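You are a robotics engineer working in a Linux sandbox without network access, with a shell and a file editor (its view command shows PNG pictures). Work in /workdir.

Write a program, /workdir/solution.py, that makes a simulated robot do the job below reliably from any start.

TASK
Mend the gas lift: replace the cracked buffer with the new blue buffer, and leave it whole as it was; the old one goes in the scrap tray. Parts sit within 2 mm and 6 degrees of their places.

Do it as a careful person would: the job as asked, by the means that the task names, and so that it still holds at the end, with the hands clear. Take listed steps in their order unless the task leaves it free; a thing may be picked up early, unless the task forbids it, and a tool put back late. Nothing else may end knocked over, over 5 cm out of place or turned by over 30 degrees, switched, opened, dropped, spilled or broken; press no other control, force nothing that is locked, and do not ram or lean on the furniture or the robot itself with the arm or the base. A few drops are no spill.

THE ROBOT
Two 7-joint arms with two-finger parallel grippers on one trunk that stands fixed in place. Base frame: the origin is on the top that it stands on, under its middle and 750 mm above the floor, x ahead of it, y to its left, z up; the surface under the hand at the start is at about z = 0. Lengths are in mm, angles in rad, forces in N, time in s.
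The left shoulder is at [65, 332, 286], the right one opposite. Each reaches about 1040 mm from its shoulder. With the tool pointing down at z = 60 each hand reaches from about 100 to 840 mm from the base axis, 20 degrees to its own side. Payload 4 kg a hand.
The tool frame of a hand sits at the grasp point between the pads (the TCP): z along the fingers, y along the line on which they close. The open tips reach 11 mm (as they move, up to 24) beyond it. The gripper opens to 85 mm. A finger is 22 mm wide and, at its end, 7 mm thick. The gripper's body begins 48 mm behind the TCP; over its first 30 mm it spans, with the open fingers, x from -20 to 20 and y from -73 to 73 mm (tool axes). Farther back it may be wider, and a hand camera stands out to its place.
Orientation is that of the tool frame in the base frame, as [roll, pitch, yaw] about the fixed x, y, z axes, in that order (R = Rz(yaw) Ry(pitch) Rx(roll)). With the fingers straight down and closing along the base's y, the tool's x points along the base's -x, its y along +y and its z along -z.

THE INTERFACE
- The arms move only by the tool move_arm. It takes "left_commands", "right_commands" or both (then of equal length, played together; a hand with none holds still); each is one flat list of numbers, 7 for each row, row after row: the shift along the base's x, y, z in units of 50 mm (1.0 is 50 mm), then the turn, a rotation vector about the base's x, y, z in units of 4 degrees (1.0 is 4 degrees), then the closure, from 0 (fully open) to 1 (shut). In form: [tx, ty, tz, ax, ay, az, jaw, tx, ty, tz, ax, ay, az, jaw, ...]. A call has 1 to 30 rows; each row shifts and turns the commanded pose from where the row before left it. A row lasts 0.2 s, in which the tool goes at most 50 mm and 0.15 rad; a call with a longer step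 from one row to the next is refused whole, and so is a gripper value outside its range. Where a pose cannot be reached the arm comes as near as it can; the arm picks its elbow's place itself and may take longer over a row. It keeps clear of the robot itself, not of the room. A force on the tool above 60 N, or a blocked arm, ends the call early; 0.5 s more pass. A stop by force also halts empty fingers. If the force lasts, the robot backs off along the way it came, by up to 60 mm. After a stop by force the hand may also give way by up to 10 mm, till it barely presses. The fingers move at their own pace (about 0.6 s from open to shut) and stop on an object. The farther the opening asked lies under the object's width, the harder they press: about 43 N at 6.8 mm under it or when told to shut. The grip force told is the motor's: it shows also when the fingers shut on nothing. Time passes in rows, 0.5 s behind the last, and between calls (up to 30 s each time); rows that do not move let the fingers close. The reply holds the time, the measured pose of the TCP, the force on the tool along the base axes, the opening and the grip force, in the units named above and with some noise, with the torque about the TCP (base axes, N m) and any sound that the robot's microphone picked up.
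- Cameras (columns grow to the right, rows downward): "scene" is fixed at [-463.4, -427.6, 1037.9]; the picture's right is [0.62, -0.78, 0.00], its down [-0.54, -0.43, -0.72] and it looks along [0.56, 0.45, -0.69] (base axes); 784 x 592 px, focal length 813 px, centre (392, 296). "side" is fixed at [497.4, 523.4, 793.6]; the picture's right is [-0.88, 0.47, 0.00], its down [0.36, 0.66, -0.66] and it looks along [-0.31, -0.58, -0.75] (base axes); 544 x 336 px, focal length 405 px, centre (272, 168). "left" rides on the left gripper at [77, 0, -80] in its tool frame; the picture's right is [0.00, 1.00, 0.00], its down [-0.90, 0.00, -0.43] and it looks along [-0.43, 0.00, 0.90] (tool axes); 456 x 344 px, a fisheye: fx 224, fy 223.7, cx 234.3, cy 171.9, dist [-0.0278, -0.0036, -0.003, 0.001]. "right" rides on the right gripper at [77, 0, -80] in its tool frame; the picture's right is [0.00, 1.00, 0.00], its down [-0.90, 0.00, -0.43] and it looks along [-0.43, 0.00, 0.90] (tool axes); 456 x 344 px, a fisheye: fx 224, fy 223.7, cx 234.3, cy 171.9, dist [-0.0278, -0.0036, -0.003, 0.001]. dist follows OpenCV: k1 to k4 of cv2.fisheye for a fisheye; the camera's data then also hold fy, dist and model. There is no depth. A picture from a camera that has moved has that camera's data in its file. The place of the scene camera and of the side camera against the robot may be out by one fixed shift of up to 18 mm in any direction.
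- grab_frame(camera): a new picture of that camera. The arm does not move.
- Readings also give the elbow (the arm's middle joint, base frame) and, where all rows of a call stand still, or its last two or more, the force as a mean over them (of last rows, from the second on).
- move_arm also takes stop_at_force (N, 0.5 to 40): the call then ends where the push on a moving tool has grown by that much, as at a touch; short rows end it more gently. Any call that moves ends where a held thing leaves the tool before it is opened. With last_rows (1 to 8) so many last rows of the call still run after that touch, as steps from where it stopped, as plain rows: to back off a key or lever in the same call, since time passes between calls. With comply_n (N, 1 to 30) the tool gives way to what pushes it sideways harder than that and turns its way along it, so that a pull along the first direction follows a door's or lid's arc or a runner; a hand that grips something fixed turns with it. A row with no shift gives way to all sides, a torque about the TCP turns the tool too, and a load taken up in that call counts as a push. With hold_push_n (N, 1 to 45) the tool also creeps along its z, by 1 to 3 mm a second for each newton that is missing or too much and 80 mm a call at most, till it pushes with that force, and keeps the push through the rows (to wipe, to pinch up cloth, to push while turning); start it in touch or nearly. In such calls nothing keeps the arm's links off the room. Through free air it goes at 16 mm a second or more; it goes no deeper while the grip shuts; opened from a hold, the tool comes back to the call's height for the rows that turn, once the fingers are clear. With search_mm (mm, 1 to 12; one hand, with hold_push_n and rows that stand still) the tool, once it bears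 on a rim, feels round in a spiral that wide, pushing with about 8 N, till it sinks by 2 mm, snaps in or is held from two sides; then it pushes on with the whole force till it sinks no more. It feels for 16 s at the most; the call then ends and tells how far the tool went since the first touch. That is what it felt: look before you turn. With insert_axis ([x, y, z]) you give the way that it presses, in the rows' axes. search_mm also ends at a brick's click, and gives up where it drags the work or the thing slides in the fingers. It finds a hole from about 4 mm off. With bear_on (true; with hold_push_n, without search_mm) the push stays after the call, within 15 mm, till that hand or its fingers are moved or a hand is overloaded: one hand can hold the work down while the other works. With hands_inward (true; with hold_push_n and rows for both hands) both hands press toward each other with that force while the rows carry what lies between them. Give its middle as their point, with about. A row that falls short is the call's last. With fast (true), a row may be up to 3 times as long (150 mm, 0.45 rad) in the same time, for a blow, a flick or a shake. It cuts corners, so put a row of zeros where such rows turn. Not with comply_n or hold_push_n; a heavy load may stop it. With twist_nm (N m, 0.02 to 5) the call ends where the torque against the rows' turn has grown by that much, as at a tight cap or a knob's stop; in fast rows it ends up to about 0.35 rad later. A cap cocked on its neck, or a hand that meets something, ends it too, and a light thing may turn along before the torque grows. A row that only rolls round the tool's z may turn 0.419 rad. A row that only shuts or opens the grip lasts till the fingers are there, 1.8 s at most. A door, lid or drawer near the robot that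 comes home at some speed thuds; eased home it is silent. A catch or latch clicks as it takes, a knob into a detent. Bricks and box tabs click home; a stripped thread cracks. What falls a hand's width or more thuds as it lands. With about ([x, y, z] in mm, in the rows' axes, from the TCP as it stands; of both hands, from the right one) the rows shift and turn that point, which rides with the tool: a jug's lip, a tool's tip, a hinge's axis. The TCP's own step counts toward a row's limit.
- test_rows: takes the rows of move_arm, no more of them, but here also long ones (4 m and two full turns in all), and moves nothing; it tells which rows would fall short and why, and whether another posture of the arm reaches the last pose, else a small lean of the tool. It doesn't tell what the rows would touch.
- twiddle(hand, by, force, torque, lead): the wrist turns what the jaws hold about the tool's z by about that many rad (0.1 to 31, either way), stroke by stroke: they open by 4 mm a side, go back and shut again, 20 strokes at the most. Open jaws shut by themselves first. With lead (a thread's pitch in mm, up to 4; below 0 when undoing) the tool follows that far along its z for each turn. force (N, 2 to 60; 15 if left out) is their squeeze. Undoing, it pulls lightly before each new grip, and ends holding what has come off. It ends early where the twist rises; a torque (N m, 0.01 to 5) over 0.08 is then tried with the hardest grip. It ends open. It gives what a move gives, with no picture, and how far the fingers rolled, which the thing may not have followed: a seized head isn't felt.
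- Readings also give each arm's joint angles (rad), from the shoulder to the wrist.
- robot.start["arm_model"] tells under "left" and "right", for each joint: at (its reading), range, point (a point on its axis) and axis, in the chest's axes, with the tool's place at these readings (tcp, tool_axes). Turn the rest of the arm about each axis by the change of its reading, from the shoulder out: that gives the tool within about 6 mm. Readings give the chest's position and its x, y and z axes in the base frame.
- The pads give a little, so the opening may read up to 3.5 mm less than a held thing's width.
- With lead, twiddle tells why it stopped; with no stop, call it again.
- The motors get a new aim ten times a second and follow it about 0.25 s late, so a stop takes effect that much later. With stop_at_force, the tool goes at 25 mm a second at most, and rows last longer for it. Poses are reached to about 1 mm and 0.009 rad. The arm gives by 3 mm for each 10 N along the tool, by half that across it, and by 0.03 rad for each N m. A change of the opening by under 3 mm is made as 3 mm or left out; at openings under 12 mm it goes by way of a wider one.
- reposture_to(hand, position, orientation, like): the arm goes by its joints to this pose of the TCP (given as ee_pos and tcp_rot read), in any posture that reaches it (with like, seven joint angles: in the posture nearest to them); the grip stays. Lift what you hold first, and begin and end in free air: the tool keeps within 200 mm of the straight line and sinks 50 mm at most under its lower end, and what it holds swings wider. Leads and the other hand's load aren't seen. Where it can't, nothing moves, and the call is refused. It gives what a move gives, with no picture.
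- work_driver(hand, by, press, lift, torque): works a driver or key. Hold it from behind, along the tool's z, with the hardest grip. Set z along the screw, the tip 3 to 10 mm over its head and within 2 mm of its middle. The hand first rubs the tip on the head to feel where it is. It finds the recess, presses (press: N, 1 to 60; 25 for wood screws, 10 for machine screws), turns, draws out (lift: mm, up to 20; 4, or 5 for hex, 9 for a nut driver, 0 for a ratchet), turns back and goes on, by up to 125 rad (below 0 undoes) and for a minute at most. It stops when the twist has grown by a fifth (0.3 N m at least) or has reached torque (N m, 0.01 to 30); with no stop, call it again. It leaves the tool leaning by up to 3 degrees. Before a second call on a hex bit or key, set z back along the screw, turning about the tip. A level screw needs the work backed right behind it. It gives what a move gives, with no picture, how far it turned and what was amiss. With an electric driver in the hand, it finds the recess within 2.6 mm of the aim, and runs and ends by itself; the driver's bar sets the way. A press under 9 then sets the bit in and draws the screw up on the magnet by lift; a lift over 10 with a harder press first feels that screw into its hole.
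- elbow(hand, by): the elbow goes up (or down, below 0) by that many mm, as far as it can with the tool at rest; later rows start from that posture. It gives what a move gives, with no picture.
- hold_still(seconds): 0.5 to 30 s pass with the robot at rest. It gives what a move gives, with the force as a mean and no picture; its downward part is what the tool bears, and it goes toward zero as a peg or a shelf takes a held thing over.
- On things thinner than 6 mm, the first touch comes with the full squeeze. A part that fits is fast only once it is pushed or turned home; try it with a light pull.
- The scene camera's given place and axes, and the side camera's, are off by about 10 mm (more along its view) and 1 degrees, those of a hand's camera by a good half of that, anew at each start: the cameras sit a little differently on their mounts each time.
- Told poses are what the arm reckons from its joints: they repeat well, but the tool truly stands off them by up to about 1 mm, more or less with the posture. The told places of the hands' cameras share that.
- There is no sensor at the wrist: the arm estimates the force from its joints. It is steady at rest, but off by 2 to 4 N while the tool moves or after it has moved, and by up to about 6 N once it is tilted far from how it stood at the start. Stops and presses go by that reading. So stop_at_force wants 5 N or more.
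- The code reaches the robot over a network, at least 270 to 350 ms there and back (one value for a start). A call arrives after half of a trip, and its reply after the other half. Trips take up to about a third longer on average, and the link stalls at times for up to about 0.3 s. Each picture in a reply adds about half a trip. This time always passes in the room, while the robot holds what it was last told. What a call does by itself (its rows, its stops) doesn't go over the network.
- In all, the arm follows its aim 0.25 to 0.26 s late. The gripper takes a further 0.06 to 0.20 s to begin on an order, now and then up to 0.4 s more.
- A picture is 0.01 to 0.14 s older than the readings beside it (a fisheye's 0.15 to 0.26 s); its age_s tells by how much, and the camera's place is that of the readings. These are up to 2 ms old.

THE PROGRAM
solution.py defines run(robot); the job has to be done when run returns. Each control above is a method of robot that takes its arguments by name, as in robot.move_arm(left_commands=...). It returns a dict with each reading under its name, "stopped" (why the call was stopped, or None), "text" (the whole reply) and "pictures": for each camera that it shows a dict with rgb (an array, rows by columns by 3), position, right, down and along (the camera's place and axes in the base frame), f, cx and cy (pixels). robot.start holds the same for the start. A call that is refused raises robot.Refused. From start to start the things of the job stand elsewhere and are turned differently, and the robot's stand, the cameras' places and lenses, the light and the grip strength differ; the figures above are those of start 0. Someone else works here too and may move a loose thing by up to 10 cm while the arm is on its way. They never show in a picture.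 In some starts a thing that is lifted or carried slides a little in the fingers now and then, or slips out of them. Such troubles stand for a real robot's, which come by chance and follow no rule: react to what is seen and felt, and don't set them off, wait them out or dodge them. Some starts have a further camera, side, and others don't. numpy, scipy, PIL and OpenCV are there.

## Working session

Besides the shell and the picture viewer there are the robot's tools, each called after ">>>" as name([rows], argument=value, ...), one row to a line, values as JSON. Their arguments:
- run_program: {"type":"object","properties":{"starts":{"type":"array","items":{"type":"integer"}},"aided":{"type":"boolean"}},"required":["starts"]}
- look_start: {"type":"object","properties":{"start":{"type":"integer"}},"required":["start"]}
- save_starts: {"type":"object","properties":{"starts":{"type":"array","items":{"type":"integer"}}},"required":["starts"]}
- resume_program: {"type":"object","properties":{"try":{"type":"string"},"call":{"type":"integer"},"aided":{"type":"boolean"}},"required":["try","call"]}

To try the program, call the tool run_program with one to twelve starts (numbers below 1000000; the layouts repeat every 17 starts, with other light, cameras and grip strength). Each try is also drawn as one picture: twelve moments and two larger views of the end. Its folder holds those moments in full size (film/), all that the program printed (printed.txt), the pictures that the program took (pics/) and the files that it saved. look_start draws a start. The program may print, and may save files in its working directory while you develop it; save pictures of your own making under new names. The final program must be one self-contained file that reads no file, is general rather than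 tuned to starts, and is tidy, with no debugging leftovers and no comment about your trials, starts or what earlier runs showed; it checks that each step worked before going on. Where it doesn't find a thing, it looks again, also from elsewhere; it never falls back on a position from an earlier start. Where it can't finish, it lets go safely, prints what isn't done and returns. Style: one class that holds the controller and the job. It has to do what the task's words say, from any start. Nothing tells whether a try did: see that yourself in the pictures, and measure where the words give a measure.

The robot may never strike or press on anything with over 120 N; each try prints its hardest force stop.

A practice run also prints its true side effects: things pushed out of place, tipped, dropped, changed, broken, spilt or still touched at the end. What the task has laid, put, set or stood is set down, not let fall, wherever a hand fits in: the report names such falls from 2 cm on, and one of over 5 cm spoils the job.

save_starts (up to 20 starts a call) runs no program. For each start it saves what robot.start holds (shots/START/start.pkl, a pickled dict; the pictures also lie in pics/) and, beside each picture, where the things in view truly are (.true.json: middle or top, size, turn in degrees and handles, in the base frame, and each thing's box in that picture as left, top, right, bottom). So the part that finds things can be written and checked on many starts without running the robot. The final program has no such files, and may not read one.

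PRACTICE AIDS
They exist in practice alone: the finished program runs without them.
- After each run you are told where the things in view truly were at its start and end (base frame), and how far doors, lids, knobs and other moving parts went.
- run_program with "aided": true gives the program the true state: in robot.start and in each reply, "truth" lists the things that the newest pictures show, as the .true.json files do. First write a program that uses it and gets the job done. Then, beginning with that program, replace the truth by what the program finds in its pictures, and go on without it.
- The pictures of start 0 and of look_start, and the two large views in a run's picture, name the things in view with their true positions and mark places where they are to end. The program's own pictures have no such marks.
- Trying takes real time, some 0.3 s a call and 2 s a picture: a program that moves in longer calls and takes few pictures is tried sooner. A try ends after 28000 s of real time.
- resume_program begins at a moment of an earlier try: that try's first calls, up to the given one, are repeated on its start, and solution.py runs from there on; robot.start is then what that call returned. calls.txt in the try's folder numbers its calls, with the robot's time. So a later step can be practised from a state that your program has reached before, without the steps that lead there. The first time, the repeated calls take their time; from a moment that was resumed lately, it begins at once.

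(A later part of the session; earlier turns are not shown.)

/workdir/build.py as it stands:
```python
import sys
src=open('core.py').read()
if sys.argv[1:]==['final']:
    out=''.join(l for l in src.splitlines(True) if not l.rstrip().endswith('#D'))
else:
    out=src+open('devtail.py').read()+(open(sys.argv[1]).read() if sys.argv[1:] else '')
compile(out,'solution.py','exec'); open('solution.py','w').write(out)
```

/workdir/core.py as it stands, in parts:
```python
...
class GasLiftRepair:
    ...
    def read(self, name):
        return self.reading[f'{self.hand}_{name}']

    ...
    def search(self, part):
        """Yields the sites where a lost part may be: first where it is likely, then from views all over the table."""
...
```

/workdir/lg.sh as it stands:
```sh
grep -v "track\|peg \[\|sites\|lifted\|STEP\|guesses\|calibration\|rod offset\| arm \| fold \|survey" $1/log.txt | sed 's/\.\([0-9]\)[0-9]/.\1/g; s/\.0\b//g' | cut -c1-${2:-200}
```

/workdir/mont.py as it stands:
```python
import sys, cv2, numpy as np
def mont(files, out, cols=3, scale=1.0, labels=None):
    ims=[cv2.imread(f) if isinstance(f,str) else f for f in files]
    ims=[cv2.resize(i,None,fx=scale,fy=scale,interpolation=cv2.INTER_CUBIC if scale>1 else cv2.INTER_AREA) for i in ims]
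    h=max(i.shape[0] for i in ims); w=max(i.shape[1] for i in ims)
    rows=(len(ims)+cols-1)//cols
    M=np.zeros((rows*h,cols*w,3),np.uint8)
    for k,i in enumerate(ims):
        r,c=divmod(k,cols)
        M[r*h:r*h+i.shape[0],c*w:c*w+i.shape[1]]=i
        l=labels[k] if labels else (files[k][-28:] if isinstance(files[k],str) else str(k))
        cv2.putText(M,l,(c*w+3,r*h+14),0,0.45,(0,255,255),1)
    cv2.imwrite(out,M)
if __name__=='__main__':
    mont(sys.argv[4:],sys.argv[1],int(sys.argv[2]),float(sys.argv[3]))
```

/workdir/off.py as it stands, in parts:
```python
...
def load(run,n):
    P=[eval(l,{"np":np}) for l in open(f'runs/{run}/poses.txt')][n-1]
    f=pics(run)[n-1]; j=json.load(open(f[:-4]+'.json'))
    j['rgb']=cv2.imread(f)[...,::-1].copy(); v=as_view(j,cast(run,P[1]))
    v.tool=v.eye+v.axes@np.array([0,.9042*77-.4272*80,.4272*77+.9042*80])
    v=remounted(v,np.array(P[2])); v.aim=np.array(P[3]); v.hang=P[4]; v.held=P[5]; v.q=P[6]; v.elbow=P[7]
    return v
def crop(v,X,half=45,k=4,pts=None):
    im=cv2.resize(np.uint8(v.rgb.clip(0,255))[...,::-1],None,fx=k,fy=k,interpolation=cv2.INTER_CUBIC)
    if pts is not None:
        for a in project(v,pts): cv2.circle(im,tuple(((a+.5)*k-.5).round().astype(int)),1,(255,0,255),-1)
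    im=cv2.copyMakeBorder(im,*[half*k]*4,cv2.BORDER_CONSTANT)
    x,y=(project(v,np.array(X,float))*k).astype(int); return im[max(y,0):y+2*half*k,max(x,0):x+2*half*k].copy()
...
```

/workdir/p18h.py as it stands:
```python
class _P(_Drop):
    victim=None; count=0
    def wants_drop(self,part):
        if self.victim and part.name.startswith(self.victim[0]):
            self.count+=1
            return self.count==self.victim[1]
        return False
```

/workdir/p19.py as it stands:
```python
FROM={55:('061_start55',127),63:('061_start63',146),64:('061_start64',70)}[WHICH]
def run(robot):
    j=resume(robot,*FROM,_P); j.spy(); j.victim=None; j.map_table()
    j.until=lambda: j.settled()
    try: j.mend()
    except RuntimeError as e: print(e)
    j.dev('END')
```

```bash
cd /workdir && sh lg.sh runs/064_start63 190; (cat pdrop.py p18h.py; echo WHICH=64; cat p19.py) > p.py; python3 build.py p.py
```

```text
278 c150 p1 sight upper washer 23 [-0.8 1.4] 0.2 0
278 c150 p1 not seen
291 c162 p4 shape upper washer [0 0.2] [478.6 -527.3 21.9] [-0.2 0.9 0.1]
291 c162 p4 EXAM upper washer [479.3 -534.1] -> [478.6 -527.3 21.9] [-0.2 0.9 0.1] TRUE [([479, -528, 22], 81), ([456, -442, 19], 0)]
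291 c163 p4 plan upper washer 8.1 [476.1 -517.4 37 -1.3 -0.6] [375.8 -191.6 17.5 -1.6 0.6]
312 c170 p5 grip upper washer 25.2 41.7 [-1.7, -1.5, -0.3] [0.4 0.6 0.4] [0, np.float64(0.1445791485192153)]
330 c178 p6 touch [8.7]
332 c179 p6 touch [8.8]
343 c185 p7 sight upper washer 0 [-0.8 -2.3] 0.4 1
361 c197 p10 shape upper washer [0.2 0.2] [375.8 -183.2 1] [-0 0 1]
361 c197 p10 EXAM upper washer [376.3 -180.6] -> [375.4 -183 1] [0 0 1] TRUE [([377, -184, 1], 0), ([456, -442, 19], 0)]
361 c198 p10 plan upper washer 1.2 [370.1 -186.5 24.9 -2.5 -0.1] [509.7 -481.3 42.9 -1.2 -0.1]
377 c202 p11 sight upper washer 0 [-0.5 -0.1] 0.7 1
382 c204 p11 touch [-0.5]
385 c206 p11 grip upper washer 25.2 19.7 [-1.3, -0.1, 5.3] [0.7 0.1 0.5] [0, np.float64(0.1445791485192153)]
398 c212 p12 in hand upper washer -0.5 0.2 0.5 24.8
403 c214 p12 touch [0.2 7.2]
403 c214 p12 down 0 7.2 0.2 [-1.3, -0.3, 0.4]
420 c215 p12 TEXT the right tool went since the first touch: [-5.5, -0.5, -5.2]
420 c215 p12 down 1 2.3 -4.7 [2.6, -0.6, 5.3]
426 c217 p12 ASTRAY [-3.1 0.9 -4.1 0 0]
427 c219 p13 sight upper washer 18 [-2 -0.2] 0.5 1
430 c220 p13 END
```

>>> resume_program(try="061_start64", call=70, aided=true)

```text
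start 64: the program ran to its end; ended at 367 s after 141 calls; force stops 0; side effects: none; picture: runs/065_start64/film.png
truly, at the start (base frame, mm): gas lift stand middle [303.0, 297.0, 105.0], turned -121.0 degrees; blue buffer middle [114.0, 84.0, 18.0], turned -51.0 degrees; outer tube middle [303.0, 297.0, 130.0], turned -121.0 degrees; thrust washer middle [303.0, 297.0, 197.0], turned -121.0 degrees; retaining cap middle [303.0, 297.0, 206.0], turned -121.0 degrees; scrap top [457.0, 367.0, 4.0], turned -133.0 degrees; gas lift leaflet middle [575.0, 85.0, 133.0], turned -126.0 degrees; peg board middle [186.0, 104.0, 13.0], turned -123.0 degrees
truly, at the end (base frame, mm): gas lift stand middle [303.0, 297.0, 105.0], turned -121.0 degrees; blue buffer middle [114.0, 84.0, 18.0], turned -51.0 degrees; outer tube middle [303.0, 297.0, 130.0], turned -120.0 degrees; thrust washer middle [236.0, 71.0, 19.0], turned -179.0 degrees; retaining cap middle [207.0, 5.0, 16.0], turned -121.0 degrees; scrap top [457.0, 367.0, 4.0], turned -133.0 degrees; peg board middle [186.0, 104.0, 13.0], turned -123.0 degrees; gas lift leaflet middle [575.0, 85.0, 133.0], turned -126.0 degrees; scrap tray middle [457.0, 367.0, 15.0], turned -133.0 degrees; stool cover middle [-114.0, -143.0, 22.0], its own corners [[-165.0, -44.0, 1.0], [-176.0, -189.0, 7.0], [-121.0, -173.0, 60.0], [46.0, -113.0, 1.0]], 25% lying open
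Trying again because the top washer slipped out of the fingers.
Trying again because the top washer slipped out of the fingers.
```

```bash
cd /workdir && sh lg.sh runs/065_start64 170 | grep "shape\|MISHAP\|REPOS\|grip\|END"; (cat pdrop.py p18h.py; echo WHICH=55; cat p19.py) > p.py; python3 build.py p.py
```

```text
142 c86 p4 shape top washer [0.1 0.2] [186.5 109.7 20.8] [0.6 0.5 0.4]
162 c94 p5 grip top washer 25.1 26.8 [-0.8, 2.3, 0.4] [0.2 -0.3 0.4] [0, np.float64(0.0507421276126532)]
209 c121 p10 shape top washer [0.3 0.3] [463.7 558 1] [0 -0 1]
230 c130 p11 grip top washer 25.7 16.8 [-2.4, -0.3, 4] [1.2 -0.3 1.3] [0, np.float64(0.0507421276126532)]
231 c131 p11 MISHAP the top washer slipped out of the fingers 20.1 [458.1 562.2 28.9 -3.7 -0.1]
266 c155 p17 shape top washer [0.3 0.3] [463.8 556.4 1] [0 0 1]
286 c164 p18 grip top washer 25.1 18.7 [-0.4, 1.6, 3.5] [1.2 0.8 1.4] [0, np.float64(0.0507421276126532)]
288 c165 p18 MISHAP the top washer slipped out of the fingers 19.2 [464.8 549.6 32 -1.4 -0.1]
321 c189 p24 shape top washer [0.3 0.3] [461.2 554.5 1] [0 0 1]
340 c198 p25 grip top washer 25.1 19.8 [-2.2, 1.4, 2.1] [1.8 0.8 1.4] [0, np.float64(0.0507421276126532)]
367 c211 p27 END
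```

>>> resume_program(try="061_start55", call=127, aided=true)

```text
start 55: the program ran to its end; ended at 782 s after 313 calls; force stops 0; side effects: none; picture: runs/066_start55/film.png
truly, at the start (base frame, mm): gas lift stand middle [389.0, -167.0, 105.0], turned -33.0 degrees; blue buffer middle [472.0, -416.0, 18.0], turned -71.0 degrees; outer tube middle [389.0, -167.0, 130.0], turned -33.0 degrees; thrust washer middle [389.0, -167.0, 197.0], turned -33.0 degrees; retaining cap middle [389.0, -167.0, 206.0], turned -33.0 degrees; scrap top [203.0, -123.0, 4.0], turned -38.0 degrees; gas lift leaflet middle [525.0, 16.0, 133.0], turned -43.0 degrees
truly, at the end (base frame, mm): gas lift stand middle [389.0, -167.0, 105.0], turned -33.0 degrees; blue buffer middle [466.0, -416.0, 18.0], turned -73.0 degrees; thrust washer middle [517.0, -397.0, 19.0], turned 19.0 degrees; ball bearing middle [385.0, -351.0, 12.0], turned -37.0 degrees; thrust washer middle [563.0, -338.0, 24.0], turned -59.0 degrees; outer tube middle [311.0, -445.0, 66.0], turned -33.0 degrees; thrust washer middle [436.0, -310.0, 19.0], turned -35.0 degrees; retaining cap middle [563.0, -340.0, 16.0], turned -34.0 degrees; cracked buffer middle [390.0, -167.0, 171.0], turned -33.0 degrees; scrap top [203.0, -123.0, 4.0], turned -38.0 degrees; peg board middle [479.0, -351.0, 13.0], turned -46.0 degrees; stool cover middle [709.0, -680.0, 22.0], its own corners [[610.0, -731.0, 1.0], [755.0, -742.0, 7.0], [739.0, -687.0, 60.0], [679.0, -519.0, 1.0]], 25% lying open; gas lift leaflet middle [525.0, 16.0, 133.0], turned -43.0 degrees; scrap tray middle [203.0, -123.0, 15.0], turned -38.0 degrees
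Trying again because the lower washer slipped out of the fingers.
Trying again because the lower washer slipped out of the fingers.
Trying again because the lower washer slipped out of the fingers.
```

```bash
cd /workdir && cat > t65.py <<'E'
import re,glob,numpy as np
np.set_printoptions(precision=2,suppress=True,linewidth=200)
R=[]
for f in glob.glob('runs/06[1-6]_*/log.txt')+glob.glob('runs/05[6-9]_*/log.txt'):
    L=open(f).read().split('\n'); lean=None
    for i,l in enumerate(L):
        m=re.search(r' plan \w+ washer \S+ \[(.*?)\]',l)
        if m: p=np.array(m[1].split(),float); lean=p[4]; z=p[2]
        m=re.search(r' grip (top|upper|lower) washer (\S+) (\S+) \[(.*?)\] \[(.*?)\]',l)
        if m and lean is not None and abs(lean)>.1 and 'touch' in L[i-1] and abs(abs(lean)-.15)<.01 and z<40:
            out='?'
            for k in L[i+1:i+12]:
                if 'slipped' in k: out='slip'+('hi' if float(k.split('[')[1].split()[2])>z+30 else ''); break
                if 'in hand' in k: out='ok'; break
                if 'STEP' in k: out='none'; break
            F=eval(m[4]); R.append((out,lean,float(m[2]),float(m[3]),F[2],float(m[5].split()[2]),z))
for o in ('ok','slip','sliphi','none'):
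    A=np.array([r[1:] for r in R if r[0]==o]); print(o,len(A),'lean+',(A[:,0]>0).sum()); print(np.percentile(A[:,1:],[10,50,90],axis=0).T.tolist().__repr__()[:0], np.percentile(A[:,1:],[10,50,90],axis=0).T.ravel())
A=np.array([(r[0]=='ok',r[2],r[3]) for r in R if r[0] in('ok','slip','sliphi')])
for lo,hi in ((22,24.3),(24.3,24.8),(24.8,25.3),(25.3,25.8),(25.8,28)): s=(A[:,1]>=lo)&(A[:,1]<hi); print('w',lo,s.sum(),A[s,0].mean().round(2))
for lo,hi in ((0,12),(12,16),(16,19),(19,22),(22,26),(26,50)): s=(A[:,2]>=lo)&(A[:,2]<hi); print('f',lo,s.sum(),A[s,0].mean().round(2))
E
python3 t65.py
```

```text
ok 20 lean+ 4
 [25.09 25.2  25.33 17.43 18.45 20.91  5.25  6.25  9.65  0.03  0.18  0.54 24.97 24.97 33.97]
slip 13 lean+ 3
 [25.2  25.6  25.6  16.84 18.7  22.04  3.6   5.6   7.42  0.13  0.33  1.17 24.97 24.97 33.97]Traceback (most recent call last):
  File "/workdir/t65.py", line 18, in <module>
    A=np.array([r[1:] for r in R if r[0]==o]); print(o,len(A),'lean+',(A[:,0]>0).sum()); print(np.percentile(A[:,1:],[10,50,90],axis=0).T.tolist().__repr__()[:0], np.percentile(A[:,1:],[10,50,90],axis=0).T.ravel())
                                                                       ~^^^^^
IndexError: too many indices for array: array is 1-dimensional, but 2 were indexed
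```

```bash
cd /workdir && sed -i "s/ and 'touch' in L\[i-1\]//; s/R.append((out,lean,/R.append((out,lean+0*('touch' in L[i-1]),/; s/float(m\[5\].split()\[2\]),z))/float(m[5].split()[2]),'touch' in L[i-1]))/" t65.py && python3 t65.py 2>&1 | tail -20
```

```text
  for lo,hi in ((0,12),(12,16),(16,19),(19,22),(22,26),(26,50)): s=(A[:,2]>=lo)&(A[:,2]<hi); print('f',lo,s.sum(),A[s,0].mean().round(2))
ok 49 lean+ 20
 [24.9  25.2  25.3  17.08 18.4  21.24  4.76  6.3   8.76  0.03  0.23  0.45  0.    0.    1.  ]
slip 34 lean+ 9
 [25.2  25.5  25.6  17.   19.75 22.01  4.19  6.7   9.28  0.03  0.23  0.53  0.    0.    1.  ]
sliphi 4 lean+ 0
 [25.2  25.35 25.57 16.54 21.95 39.89  1.86  5.5   8.09  0.02  0.23  0.48  0.    0.    0.  ]
none 28 lean+ 17
 [18.5  20.4  22.56  0.    0.15 13.6   0.84  6.95 10.36  0.91  1.93  2.36  0.    0.    0.  ]
w 22 0 nan
w 24.3 0 nan
w 24.8 55 0.76
w 25.3 28 0.18
w 25.8 4 0.5
f 0 0 nan
f 12 0 nan
f 16 41 0.66
f 19 37 0.51
f 22 5 0.2
f 26 4 0.5
```

```bash
cd /workdir
cp core.py core_v12.py; python3 build.py
```

```text
(no output)
```

>>> run_program(starts=[69,70,71,72,73,74,75,76,77,78,79,80])

```text
start 69: the program ran to its end; ended at 520 s after 261 calls; force stops 0; side effects: none; picture: runs/067_start69/film.png
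truly, at the start (base frame, mm): gas lift stand middle [327.0, -82.0, 105.0], turned -76.0 degrees; blue buffer middle [294.0, -322.0, 18.0], turned -61.0 degrees; outer tube middle [327.0, -82.0, 130.0], turned -76.0 degrees; thrust washer middle [327.0, -82.0, 197.0], turned -76.0 degrees; retaining cap middle [327.0, -82.0, 206.0], turned -76.0 degrees; scrap top [229.0, 87.0, 4.0], turned -78.0 degrees; scrap tray middle [229.0, 87.0, 15.0], turned -78.0 degrees; gas lift leaflet middle [583.0, -39.0, 133.0], turned -79.0 degrees
truly, at the end (base frame, mm): gas lift stand middle [327.0, -82.0, 105.0], turned -76.0 degrees; blue buffer middle [327.0, -83.0, 171.0], turned -61.0 degrees; outer tube middle [326.0, -82.0, 130.0], turned -75.0 degrees; thrust washer middle [326.0, -82.0, 197.0], turned -76.0 degrees; retaining cap middle [327.0, -82.0, 206.0], turned -75.0 degrees; cracked buffer middle [225.0, 87.0, 13.0], turned -76.0 degrees; scrap top [229.0, 87.0, 4.0], turned -78.0 degrees; gas lift leaflet middle [583.0, -39.0, 133.0], turned -79.0 degrees; scrap tray middle [229.0, 87.0, 15.0], turned -78.0 degrees; peg board middle [271.0, -286.0, 13.0], turned -92.0 degrees
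The gas lift is mended.

start 70: the program ran to its end; ended at 545 s after 259 calls; force stops 0; side effects: none; picture: runs/067_start70/film.png
truly, at the start (base frame, mm): gas lift stand middle [225.0, 288.0, 105.0], turned -137.0 degrees; blue buffer middle [69.0, 78.0, 18.0], turned -121.0 degrees; outer tube middle [225.0, 288.0, 130.0], turned -137.0 degrees; thrust washer middle [225.0, 288.0, 197.0], turned -137.0 degrees; retaining cap middle [225.0, 288.0, 206.0], turned -137.0 degrees; scrap top [378.0, 390.0, 4.0], turned -108.0 degrees; gas lift leaflet middle [443.0, 19.0, 133.0], turned -144.0 degrees; scrap tray middle [378.0, 390.0, 15.0], turned -108.0 degrees; peg board middle [145.0, 81.0, 13.0], turned -135.0 degrees
truly, at the end (base frame, mm): gas lift stand middle [225.0, 288.0, 105.0], turned -137.0 degrees; blue buffer middle [225.0, 288.0, 171.0], turned -110.0 degrees; outer tube middle [225.0, 288.0, 130.0], turned -141.0 degrees; thrust washer middle [225.0, 288.0, 197.0], turned -138.0 degrees; retaining cap middle [225.0, 288.0, 206.0], turned -138.0 degrees; cracked buffer middle [378.0, 387.0, 13.0], turned -135.0 degrees; scrap top [378.0, 390.0, 4.0], turned -108.0 degrees; scrap tray middle [378.0, 390.0, 15.0], turned -108.0 degrees; peg board middle [145.0, 81.0, 13.0], turned -135.0 degrees; gas lift leaflet middle [443.0, 19.0, 133.0], turned -144.0 degrees
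The gas lift is mended.

start 71: the program ran to its end; ended at 543 s after 264 calls; force stops 0; side effects: none; picture: runs/067_start71/film.png
truly, at the start (base frame, mm): gas lift stand middle [244.0, -93.0, 105.0], turned -74.0 degrees; blue buffer middle [225.0, -359.0, 18.0], turned 61.0 degrees; outer tube middle [244.0, -93.0, 130.0], turned -74.0 degrees; thrust washer middle [244.0, -93.0, 197.0], turned -74.0 degrees; retaining cap middle [244.0, -93.0, 206.0], turned -74.0 degrees; scrap top [256.0, 92.0, 4.0], turned -94.0 degrees; scrap tray middle [256.0, 92.0, 15.0], turned -94.0 degrees
truly, at the end (base frame, mm): gas lift stand middle [244.0, -93.0, 105.0], turned -74.0 degrees; blue buffer middle [243.0, -93.0, 171.0], turned 48.0 degrees; outer tube middle [243.0, -93.0, 130.0], turned -75.0 degrees; thrust washer middle [244.0, -94.0, 197.0], turned -75.0 degrees; retaining cap middle [244.0, -93.0, 206.0], turned -74.0 degrees; cracked buffer middle [250.0, 92.0, 13.0], turned -73.0 degrees; scrap top [256.0, 92.0, 4.0], turned -94.0 degrees; scrap tray middle [256.0, 92.0, 15.0], turned -94.0 degrees; peg board middle [295.0, -290.0, 13.0], turned -90.0 degrees; gas lift leaflet middle [588.0, -176.0, 133.0], turned -97.0 degrees
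The gas lift is mended.

start 72: the program ran to its end; ended at 1885 s after 1350 calls; force stops 0; side effects: none; picture: runs/067_start72/film.png
truly, at the start (base frame, mm): gas lift stand middle [389.0, -167.0, 105.0], turned -33.0 degrees; blue buffer middle [472.0, -416.0, 18.0], turned -71.0 degrees; outer tube middle [389.0, -167.0, 130.0], turned -33.0 degrees; thrust washer middle [389.0, -167.0, 197.0], turned -33.0 degrees; retaining cap middle [389.0, -167.0, 206.0], turned -33.0 degrees; scrap top [203.0, -123.0, 4.0], turned -38.0 degrees; gas lift leaflet middle [525.0, 16.0, 133.0], turned -43.0 degrees
truly, at the end (base frame, mm): gas lift stand middle [389.0, -167.0, 105.0], turned -33.0 degrees; blue buffer middle [473.0, -416.0, 18.0], turned -71.0 degrees; thrust washer middle [390.0, -167.0, 206.0], turned -27.0 degrees; ball bearing middle [392.0, -164.0, 209.0], turned -33.0 degrees; thrust washer middle [398.0, -346.0, 24.0], turned -34.0 degrees; outer tube middle [289.0, -449.0, 66.0], turned -140.0 degrees; thrust washer middle [528.0, -308.0, 19.0], turned -33.0 degrees; retaining cap middle [398.0, -345.0, 16.0], turned -33.0 degrees; cracked buffer middle [389.0, -167.0, 171.0], turned -38.0 degrees; scrap top [203.0, -123.0, 4.0], turned -38.0 degrees; gas lift leaflet middle [525.0, 16.0, 133.0], turned -43.0 degrees; scrap tray middle [203.0, -123.0, 15.0], turned -38.0 degrees; peg board middle [485.0, -350.0, 13.0], turned -45.0 degrees
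Trying again because the bearing on the lower washer is not where it was.
Trying again because the bearing was not found.
Trying again because the lower washer was not found.
Trying again because the bearing was not found.
Trying again because the lower washer was not found.
Trying again because the bearing was not found.
Trying again because the lower washer was not found.
Trying again because the bearing was not found.
Trying again because the lower washer was not found.
Trying again because the bearing was not found.
Trying again because the lower washer was not found.
Trying again because the bearing was not found.
Trying again because the lower washer was not found.
Trying again because the bearing was not found.
Trying again because the lower washer was not found.
Trying again because the bearing was not found.
Trying again because the lower washer was not found.
Trying again because the bearing was not found.
Trying again because the lower washer was not found.
Trying again because the bearing was not found.
Trying again because the lower washer was not found.
Trying again because the bearing was not found.
Trying again because the lower washer was not found.
Stopped because all tries with the bearing have failed. Not done: put the cracked buffer in the scrap tray, fit the new buffer, fit the lower washer, fit the bearing, fit the upper washer, fit the tube, fit the top washer, fit the cap.

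start 73: the program ran to its end; ended at 512 s after 257 calls; force stops 0; side effects: none; picture: runs/067_start73/film.png
truly, at the start (base frame, mm): gas lift stand middle [179.0, 119.0, 105.0], turned -111.0 degrees; blue buffer middle [231.0, -175.0, 18.0], turned 152.0 degrees; outer tube middle [179.0, 119.0, 130.0], turned -111.0 degrees; thrust washer middle [179.0, 119.0, 197.0], turned -111.0 degrees; retaining cap middle [179.0, 119.0, 206.0], turned -111.0 degrees; scrap top [276.0, 282.0, 4.0], turned -90.0 degrees; gas lift leaflet middle [563.0, 48.0, 133.0], turned -96.0 degrees
truly, at the end (base frame, mm): gas lift stand middle [179.0, 119.0, 105.0], turned -111.0 degrees; blue buffer middle [178.0, 119.0, 171.0], turned 153.0 degrees; outer tube middle [178.0, 119.0, 130.0], turned -116.0 degrees; thrust washer middle [178.0, 119.0, 197.0], turned -113.0 degrees; retaining cap middle [179.0, 119.0, 206.0], turned -113.0 degrees; cracked buffer middle [279.0, 285.0, 13.0], turned -111.0 degrees; scrap top [277.0, 282.0, 4.0], turned -90.0 degrees; scrap tray middle [277.0, 282.0, 15.0], turned -90.0 degrees; peg board middle [295.0, -90.0, 13.0], turned -90.0 degrees; gas lift leaflet middle [563.0, 48.0, 133.0], turned -96.0 degrees
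The gas lift is mended.

start 74: the program ran to its end; ended at 532 s after 258 calls; force stops 0; side effects: none; picture: runs/067_start74/film.png
truly, at the start (base frame, mm): gas lift stand middle [320.0, 109.0, 105.0], turned -78.0 degrees; blue buffer middle [258.0, -165.0, 18.0], turned 129.0 degrees; outer tube middle [320.0, 109.0, 130.0], turned -78.0 degrees; thrust washer middle [320.0, 109.0, 197.0], turned -78.0 degrees; retaining cap middle [320.0, 109.0, 206.0], turned -78.0 degrees; scrap top [227.0, 292.0, 4.0], turned -75.0 degrees; gas lift leaflet middle [575.0, 65.0, 133.0], turned -86.0 degrees; peg board middle [315.0, -89.0, 13.0], turned -92.0 degrees
truly, at the end (base frame, mm): gas lift stand middle [320.0, 109.0, 105.0], turned -78.0 degrees; blue buffer middle [321.0, 109.0, 171.0], turned 127.0 degrees; outer tube middle [320.0, 109.0, 130.0], turned -79.0 degrees; thrust washer middle [320.0, 108.0, 197.0], turned -79.0 degrees; retaining cap middle [320.0, 109.0, 206.0], turned -79.0 degrees; cracked buffer middle [230.0, 300.0, 13.0], turned -79.0 degrees; scrap top [227.0, 293.0, 4.0], turned -75.0 degrees; gas lift leaflet middle [575.0, 65.0, 133.0], turned -86.0 degrees; peg board middle [314.0, -90.0, 13.0], turned -92.0 degrees; scrap tray middle [227.0, 293.0, 15.0], turned -75.0 degrees
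The gas lift is mended.

start 75: the program ran to its end; ended at 526 s after 266 calls; force stops 0; side effects: none; picture: runs/067_start75/film.png
truly, at the start (base frame, mm): gas lift stand middle [294.0, -257.0, 105.0], turned -61.0 degrees; blue buffer middle [441.0, -388.0, 18.0], turned -149.0 degrees; outer tube middle [294.0, -257.0, 130.0], turned -61.0 degrees; thrust washer middle [294.0, -257.0, 197.0], turned -61.0 degrees; retaining cap middle [294.0, -257.0, 206.0], turned -61.0 degrees; scrap top [208.0, -98.0, 4.0], turned -66.0 degrees; gas lift leaflet middle [552.0, -42.0, 133.0], turned -54.0 degrees; peg board middle [475.0, -364.0, 13.0], turned -44.0 degrees
truly, at the end (base frame, mm): gas lift stand middle [294.0, -257.0, 105.0], turned -61.0 degrees; blue buffer middle [293.0, -257.0, 171.0], turned -138.0 degrees; outer tube middle [293.0, -257.0, 130.0], turned -61.0 degrees; thrust washer middle [294.0, -257.0, 197.0], turned -60.0 degrees; retaining cap middle [294.0, -257.0, 206.0], turned -61.0 degrees; cracked buffer middle [206.0, -96.0, 13.0], turned -49.0 degrees; scrap top [208.0, -98.0, 4.0], turned -66.0 degrees; scrap tray middle [208.0, -98.0, 15.0], turned -66.0 degrees; peg board middle [475.0, -364.0, 13.0], turned -45.0 degrees; gas lift leaflet middle [552.0, -42.0, 133.0], turned -54.0 degrees
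The gas lift is mended.

start 76: the program ran to its end; ended at 581 s after 336 calls; force stops 0; side effects: none; picture: runs/067_start76/film.png
truly, at the start (base frame, mm): gas lift stand middle [348.0, 111.0, 105.0], turned -110.0 degrees; blue buffer middle [284.0, -134.0, 18.0], turned -118.0 degrees; outer tube middle [348.0, 111.0, 130.0], turned -110.0 degrees; thrust washer middle [348.0, 111.0, 197.0], turned -110.0 degrees; retaining cap middle [348.0, 111.0, 206.0], turned -110.0 degrees; scrap top [208.0, 286.0, 4.0], turned -95.0 degrees; gas lift leaflet middle [609.0, 190.0, 133.0], turned -91.0 degrees; peg board middle [299.0, -91.0, 13.0], turned -90.0 degrees
truly, at the end (base frame, mm): gas lift stand middle [348.0, 111.0, 105.0], turned -110.0 degrees; blue buffer middle [287.0, -133.0, 18.0], turned -117.0 degrees; thrust washer middle [361.0, -89.0, 19.0], turned -110.0 degrees; ball bearing middle [360.0, -90.0, 23.0], turned -109.0 degrees; thrust washer middle [233.0, -141.0, 24.0], turned -109.0 degrees; outer tube middle [187.0, 132.0, 66.0], turned -111.0 degrees; thrust washer middle [296.0, -30.0, 19.0], turned -110.0 degrees; retaining cap middle [235.0, -139.0, 16.0], turned -110.0 degrees; cracked buffer middle [210.0, 284.0, 13.0], turned -112.0 degrees; scrap top [208.0, 286.0, 4.0], turned -95.0 degrees; gas lift leaflet middle [609.0, 190.0, 133.0], turned -91.0 degrees; peg board middle [302.0, -90.0, 13.0], turned -89.0 degrees; scrap tray middle [208.0, 286.0, 15.0], turned -95.0 degrees
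Trying again because something is in the way of the new buffer.
Trying again because something is in the way of the new buffer.
Trying again because something is in the way of the new buffer.
Trying again because something is in the way of the new buffer.
Trying again because something is in the way of the new buffer.
Trying again because something is in the way of the new buffer.
Trying again because something is in the way of the new buffer.
Trying again because something is in the way of the new buffer.
Stopped because all tries with the new buffer have failed. Not done: fit the new buffer, fit the bearing on the lower washer, fit the upper washer, fit the tube, fit the top washer, fit the cap.

start 77: the program ran to its end; ended at 758 s after 407 calls; force stops 0; side effects: none; picture: runs/067_start77/film.png
truly, at the start (base frame, mm): gas lift stand middle [290.0, -85.0, 105.0], turned -109.0 degrees; blue buffer middle [275.0, -348.0, 18.0], turned 137.0 degrees; outer tube middle [290.0, -85.0, 130.0], turned -109.0 degrees; thrust washer middle [290.0, -85.0, 197.0], turned -109.0 degrees; retaining cap middle [290.0, -85.0, 206.0], turned -109.0 degrees; scrap top [271.0, 88.0, 4.0], turned -90.0 degrees; gas lift leaflet middle [582.0, -21.0, 133.0], turned -88.0 degrees; scrap tray middle [271.0, 88.0, 15.0], turned -90.0 degrees
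truly, at the end (base frame, mm): gas lift stand middle [291.0, -85.0, 105.0], turned -109.0 degrees; blue buffer middle [291.0, -85.0, 171.0], turned 137.0 degrees; outer tube middle [290.0, -85.0, 130.0], turned -47.0 degrees; thrust washer middle [290.0, -85.0, 197.0], turned -105.0 degrees; retaining cap middle [291.0, -85.0, 206.0], turned -106.0 degrees; cracked buffer middle [266.0, 90.0, 13.0], turned -107.0 degrees; scrap top [271.0, 88.0, 4.0], turned -90.0 degrees; scrap tray middle [271.0, 88.0, 15.0], turned -90.0 degrees; gas lift leaflet middle [582.0, -21.0, 133.0], turned -88.0 degrees; peg board middle [310.0, -293.0, 13.0], turned -91.0 degrees
Trying again because the tube has slid in the fingers.
Trying again because the tube slipped out of the fingers.
The gas lift is mended.

start 78: the program ran to its end; ended at 548 s after 267 calls; force stops 0; side effects: none; picture: runs/067_start78/film.png
truly, at the start (base frame, mm): gas lift stand middle [227.0, -86.0, 105.0], turned -67.0 degrees; blue buffer middle [249.0, -347.0, 18.0], turned 36.0 degrees; outer tube middle [227.0, -86.0, 130.0], turned -67.0 degrees; thrust washer middle [227.0, -86.0, 197.0], turned -67.0 degrees; retaining cap middle [227.0, -86.0, 206.0], turned -67.0 degrees; scrap top [246.0, 90.0, 4.0], turned -79.0 degrees; gas lift leaflet middle [568.0, -21.0, 133.0], turned -102.0 degrees; scrap tray middle [246.0, 90.0, 15.0], turned -79.0 degrees; peg board middle [295.0, -290.0, 13.0], turned -90.0 degrees
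truly, at the end (base frame, mm): gas lift stand middle [227.0, -86.0, 105.0], turned -67.0 degrees; blue buffer middle [227.0, -86.0, 171.0], turned 37.0 degrees; outer tube middle [226.0, -86.0, 130.0], turned -68.0 degrees; thrust washer middle [227.0, -86.0, 197.0], turned -68.0 degrees; retaining cap middle [227.0, -86.0, 206.0], turned -77.0 degrees; cracked buffer middle [242.0, 88.0, 13.0], turned -68.0 degrees; scrap top [246.0, 90.0, 4.0], turned -79.0 degrees; scrap tray middle [246.0, 90.0, 15.0], turned -79.0 degrees; peg board middle [295.0, -290.0, 13.0], turned -90.0 degrees; gas lift leaflet middle [568.0, -21.0, 133.0], turned -102.0 degrees
The gas lift is mended.

start 79: the program ran to its end; ended at 520 s after 261 calls; force stops 0; side effects: none; picture: runs/067_start79/film.png
truly, at the start (base frame, mm): gas lift stand middle [344.0, -87.0, 105.0], turned -81.0 degrees; blue buffer middle [290.0, -326.0, 18.0], turned -167.0 degrees; outer tube middle [344.0, -87.0, 130.0], turned -81.0 degrees; thrust washer middle [344.0, -87.0, 197.0], turned -81.0 degrees; retaining cap middle [344.0, -87.0, 206.0], turned -81.0 degrees; scrap top [237.0, 92.0, 4.0], turned -92.0 degrees; gas lift leaflet middle [592.0, 27.0, 133.0], turned -91.0 degrees; scrap tray middle [237.0, 92.0, 15.0], turned -92.0 degrees
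truly, at the end (base frame, mm): gas lift stand middle [344.0, -87.0, 105.0], turned -81.0 degrees; blue buffer middle [344.0, -87.0, 171.0], turned 108.0 degrees; outer tube middle [343.0, -87.0, 130.0], turned -76.0 degrees; thrust washer middle [343.0, -86.0, 197.0], turned -79.0 degrees; retaining cap middle [344.0, -87.0, 206.0], turned -78.0 degrees; cracked buffer middle [235.0, 91.0, 13.0], turned -80.0 degrees; scrap top [237.0, 92.0, 4.0], turned -92.0 degrees; gas lift leaflet middle [592.0, 27.0, 133.0], turned -91.0 degrees; scrap tray middle [237.0, 92.0, 15.0], turned -92.0 degrees; peg board middle [295.0, -290.0, 13.0], turned -90.0 degrees
The gas lift is mended.

start 80: the program ran to its end; ended at 519 s after 260 calls; force stops 0; side effects: none; picture: runs/067_start80/film.png
truly, at the start (base frame, mm): gas lift stand middle [297.0, -301.0, 105.0], turned -40.0 degrees; blue buffer middle [493.0, -527.0, 18.0], turned 5.0 degrees; outer tube middle [297.0, -301.0, 130.0], turned -40.0 degrees; thrust washer middle [297.0, -301.0, 197.0], turned -40.0 degrees; retaining cap middle [297.0, -301.0, 206.0], turned -40.0 degrees; scrap top [160.0, -211.0, 4.0], turned -47.0 degrees; gas lift leaflet middle [649.0, -149.0, 133.0], turned -43.0 degrees; peg board middle [460.0, -439.0, 13.0], turned -33.0 degrees
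truly, at the end (base frame, mm): gas lift stand middle [297.0, -301.0, 105.0], turned -40.0 degrees; blue buffer middle [297.0, -301.0, 171.0], turned 5.0 degrees; outer tube middle [296.0, -301.0, 130.0], turned -40.0 degrees; thrust washer middle [296.0, -301.0, 197.0], turned -40.0 degrees; retaining cap middle [297.0, -301.0, 206.0], turned -41.0 degrees; cracked buffer middle [168.0, -207.0, 13.0], turned 128.0 degrees; scrap top [160.0, -211.0, 4.0], turned -47.0 degrees; scrap tray middle [160.0, -211.0, 15.0], turned -47.0 degrees; peg board middle [460.0, -439.0, 13.0], turned -33.0 degrees; gas lift leaflet middle [649.0, -149.0, 133.0], turned -43.0 degrees
The gas lift is mended.
```

```bash
cd /workdir
sh lg.sh runs/067_start72 170 | sed -n 1,62p
```

```text
49 c34 p8 sight new buffer 9 [-1.5 -2.8] 0.6 1
49 c35 p8 plan cap 0 [389.4 -167 225.5 1.5 0] [396.4 -346.4 35.5 1.5 0]
55 c38 p9 sight cap seat [-0.4 -0.4] 0.4 1
63 c41 p9 grip cap 20 31.6 [-1.1, 0.4, 2] [-0.3 0.2 0.3] [0, np.float64(0)]
67 c42 p9 TEXT heard: pop
73 c46 p10 in hand cap -1.9 0.4 0.1 20
78 c48 p10 touch [4.3]
80 c49 p10 touch [4.3]
84 c52 p11 sight cap 9 [1.7 0.7] 0.5 1
84 c53 p11 plan top washer 0 [389.6 -166.8 216.5 1.5 0] [527.6 -306.3 38.5 1.5 0]
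90 c56 p12 sight top washer seat [0 0.4] 0.6 1
98 c59 p12 grip top washer 26 26.7 [-0.1, -0.2, 0.9] [-0.1 0.3 0.4] [0, np.float64(0.2865072864142453)]
107 c64 p13 in hand top washer 0.5 0 0.3 26
113 c66 p13 touch [-6.5 0.5]
113 c66 p13 down 0 0.5 -6.5 [-0.9, -1.6, -0.1]
118 c69 p14 sight top washer 18 [0.7 -0.2] 0.3 1
118 c70 p14 plan tube 0 [389.4 -166.6 192 1.5 0] [398.1 -345.5 136 1.5 0]
124 c73 p15 sight tube seat [0.3 0.4] 0.6 1
139 c77 p15 grip tube 49.9 28.8 [-1, -1, 0.6] [0.1 0.2 0.1] [0, np.float64(0.0803164675973249)]
150 c82 p16 in hand tube 1.5 -0.2 0.3 49.9
156 c84 p16 touch [0.6]
158 c85 p16 TEXT heard: thud
160 c87 p17 sight tube 9 [0.3 -0.2] 0.5 1
160 c88 p17 plan tube 0 [399.1 -345.6 136 1.5 0] [289.6 -447.3 127 1.5 0]
163 c91 p18 sight tube 9 [-0.2 -0.2] 0.5 1
172 c94 p18 grip tube 49.9 28.6 [-0.7, -0.7, 1.4] [0.4 0.7 -0.1] [0, np.float64(0.09015823379866244)]
180 c99 p19 in hand tube 2 -0.4 0.2 49.9
185 c101 p19 touch [0.1]
190 c104 p20 sight tube 0 [0 -0.2] 0.5 1
195 c108 p21 sight upper washer 23 [0.4 -0.1] 0.4 1
195 c109 p21 plan bearing on the lower washer 0 [389.4 -166.8 199.5 1.5 0] [438.8 -310.5 37.5 1.5 0]
200 c112 p22 sight bearing on the lower washer seat [-0.6 -1.5] 0.1 0.5
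200 c112 p22 not seen
200 c112 p22 MISHAP the bearing on the lower washer is not where it was 36.8 [389.4 -166.8 256.5 1.5 0]
211 c123 p25 sight bearing on the lower washer seat [-0.6 -1.3] 0.1 0.7
211 c123 p25 not seen
214 c127 p26 sight bearing on the lower washer seat [-0.8 -1.5] 0.1 0.7
214 c127 p26 not seen
257 c163 p35 MISHAP the bearing was not found 85.1 [546.5 -154.4 280 1.5 0]
264 c170 p37 plan tube 0 [289.6 -447.5 127 2.4 0] [409.6 -527.3 127 1.5 0]
274 c174 p38 sight tube 0 [-0.5 -0.7] 0.4 1
282 c177 p38 grip tube 49.7 28.9 [-0.3, 0.3, 1.1] [-1 -0.2 0.4] [0, np.float64(0)]
291 c182 p39 in hand tube 1.5 0.1 0.2 49.7
296 c184 p39 touch [0.3]
304 c190 p40 sight tube 0 [0.5 -1.5] 0.6 1
310 c194 p41 sight lower washer seat [-0.8 -1.5] 0.1 0
310 c194 p41 not seen
358 c234 p51 sight lower washer seat [-0.3 -1.3] 0.1 0
358 c234 p51 not seen
358 c234 p51 MISHAP the lower washer was not found 85.1 [387.4 -146.3 261 1.5 0]
363 c241 p53 plan tube 0 [410.1 -528.8 127 2.5 0] [289.6 -447.3 127 1.5 0]
372 c245 p54 sight tube 0 [-1.1 -0.3] 0.4 0.9
380 c248 p54 grip tube 49.7 28.5 [-0.2, -1.3, 0.9] [0.4 -0 -0.2] [0, np.float64(0.09015823379866244)]
389 c253 p55 in hand tube 2.5 0.1 0.2 49.7
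395 c255 p55 touch [-0.2]
402 c261 p56 sight tube 0 [0 -1.3] 0.6 1
447 c297 p65 MISHAP the bearing was not found 85.1 [214.8 -113.8 280 2.1 0]
460 c305 p66 REPOSTURED [-0.4 0.3 -1.2 1.5 0.3 1.5 -2.4] [-0.4 0.4 -1.3 1.7 0.4 1.2 -2.6]
462 c308 p67 plan tube 0 [289.6 -448.6 127 2.2 0] [409.6 -527.3 127 1.5 0]
472 c312 p68 sight tube 0 [-0.4 0] 0.4 1
479 c315 p68 grip tube 49.7 28.9 [-1.8, 1.1, 1.2] [-0.1 0.1 0.1] [0, np.float64(0.0803164675973249)]
488 c320 p69 in hand tube 1.8 -0.4 0.2 49.7
```

```bash
cd /workdir && sh lg.sh runs/067_start76 190 | tail -42; grep "peg \[" runs/067_start76/log.txt
```

```text
324 c172 p34 sight new buffer 9 [0.2 -2] 0.5 1
328 c174 p34 touch [6.2]
330 c175 p34 touch [6.2]
330 c175 p34 MISHAP something is in the way of the new buffer 32.8 [284.8 -134.4 41.2 -0.2 0]
354 c191 p38 shape new buffer [0.7 0.5] [285.7 -133.9 18] [-0 0 1]
354 c192 p38 plan new buffer 0 [285.7 -133.9 37 -0.2 0] [348.3 110.8 190 -0.2 0]
360 c195 p39 sight new buffer 9 [0.3 -2.4] 0.5 1
364 c197 p39 touch [6.2]
366 c198 p39 touch [6.2]
366 c198 p39 MISHAP something is in the way of the new buffer 33.2 [285.5 -133.9 41.2 -0.2 0]
390 c214 p43 shape new buffer [0.7 0.5] [286 -133.5 18] [-0 0 1]
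390 c215 p43 plan new buffer 0 [286 -133.5 37 -0.2 0] [348.4 110.9 190 -0.2 0]
396 c218 p44 sight new buffer 9 [0.3 -2.4] 0.5 1
400 c220 p44 touch [6.2]
402 c221 p44 touch [6.2]
402 c221 p44 MISHAP something is in the way of the new buffer 32.8 [285.6 -133.5 41.2 -0.2 0]
426 c237 p48 shape new buffer [0.7 0.5] [286.7 -133.5 18] [-0 0 1]
426 c238 p48 plan new buffer 0 [286.7 -133.5 37 -0.2 0] [348.3 110.8 190 -0.2 0]
432 c241 p49 sight new buffer 9 [0 -2] 0.5 1
436 c243 p49 touch [6.2]
438 c244 p49 touch [6.2]
438 c244 p49 MISHAP something is in the way of the new buffer 32.8 [285.6 -133.7 41.2 -0.2 0]
462 c260 p53 shape new buffer [0.7 0.5] [286.5 -133.2 18] [-0 -0 1]
462 c261 p53 plan new buffer 0 [286.5 -133.2 37 -0.2 0] [348.4 110.9 190 -0.2 0]
468 c264 p54 sight new buffer 9 [0.7 -2.6] 0.5 1
472 c266 p54 touch [6.3]
473 c267 p54 touch [6.3]
473 c267 p54 MISHAP something is in the way of the new buffer 32.8 [287.4 -133.1 41.3 -0.2 0]
498 c283 p58 shape new buffer [0.7 0.5] [287.1 -132.9 18] [-0 0 1]
498 c284 p58 plan new buffer 0 [287.1 -132.9 37 -0.2 0] [348.1 111.1 190 -0.2 0]
504 c287 p59 sight new buffer 9 [0.2 -2.2] 0.5 1
508 c289 p59 touch [6.1]
509 c290 p59 touch [6.1]
509 c290 p59 MISHAP something is in the way of the new buffer 33.2 [287.2 -133.9 41.1 -0.2 0]
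533 c306 p63 shape new buffer [0.7 0.5] [287.4 -133.1 18] [-0 -0 1]
533 c307 p63 plan new buffer 0 [287.4 -133.1 37 -0.2 0] [348.2 110.9 190 -0.2 0]
539 c310 p64 sight new buffer 9 [0.3 -2.2] 0.5 1
543 c312 p64 touch [6.1]
545 c313 p64 touch [6.1]
545 c313 p64 MISHAP something is in the way of the new buffer 32.8 [286.9 -133.2 41.1 -0.2 0]
569 c329 p68 shape new buffer [0.7 0.5] [287.6 -133 18] [0 -0 1]
580 c336 p69 END
47 c34 p8 peg [-5.18 59.73] 0.39 1.00
47 c34 p8 peg [60.33 -0.79] 0.36 0.82
47 c34 p8 peg [60.54 59.96] 0.33 0.67
47 c34 p8 peg [-5.14 -0.66] 0.21 0.83
47 c34 p8 peg [-58.44 2.41] 0.18 0.27
```

```bash
cd /workdir && cat > t66.py <<'E'
from off import *
C=[('067_start72',n,(389,-167,195)) for n in (15,22,25,26)]+[('067_start76',n,(286,-134,18)) for n in (8,34,37,35)]
mont([crop(load(r,n),X,half=55,k=3) for r,n,X in C],'v/a.png',4,labels=[f'{r[-2:]} p{n}' for r,n,X in C])
E
python3 t66.py
```

```text
(no output)
```

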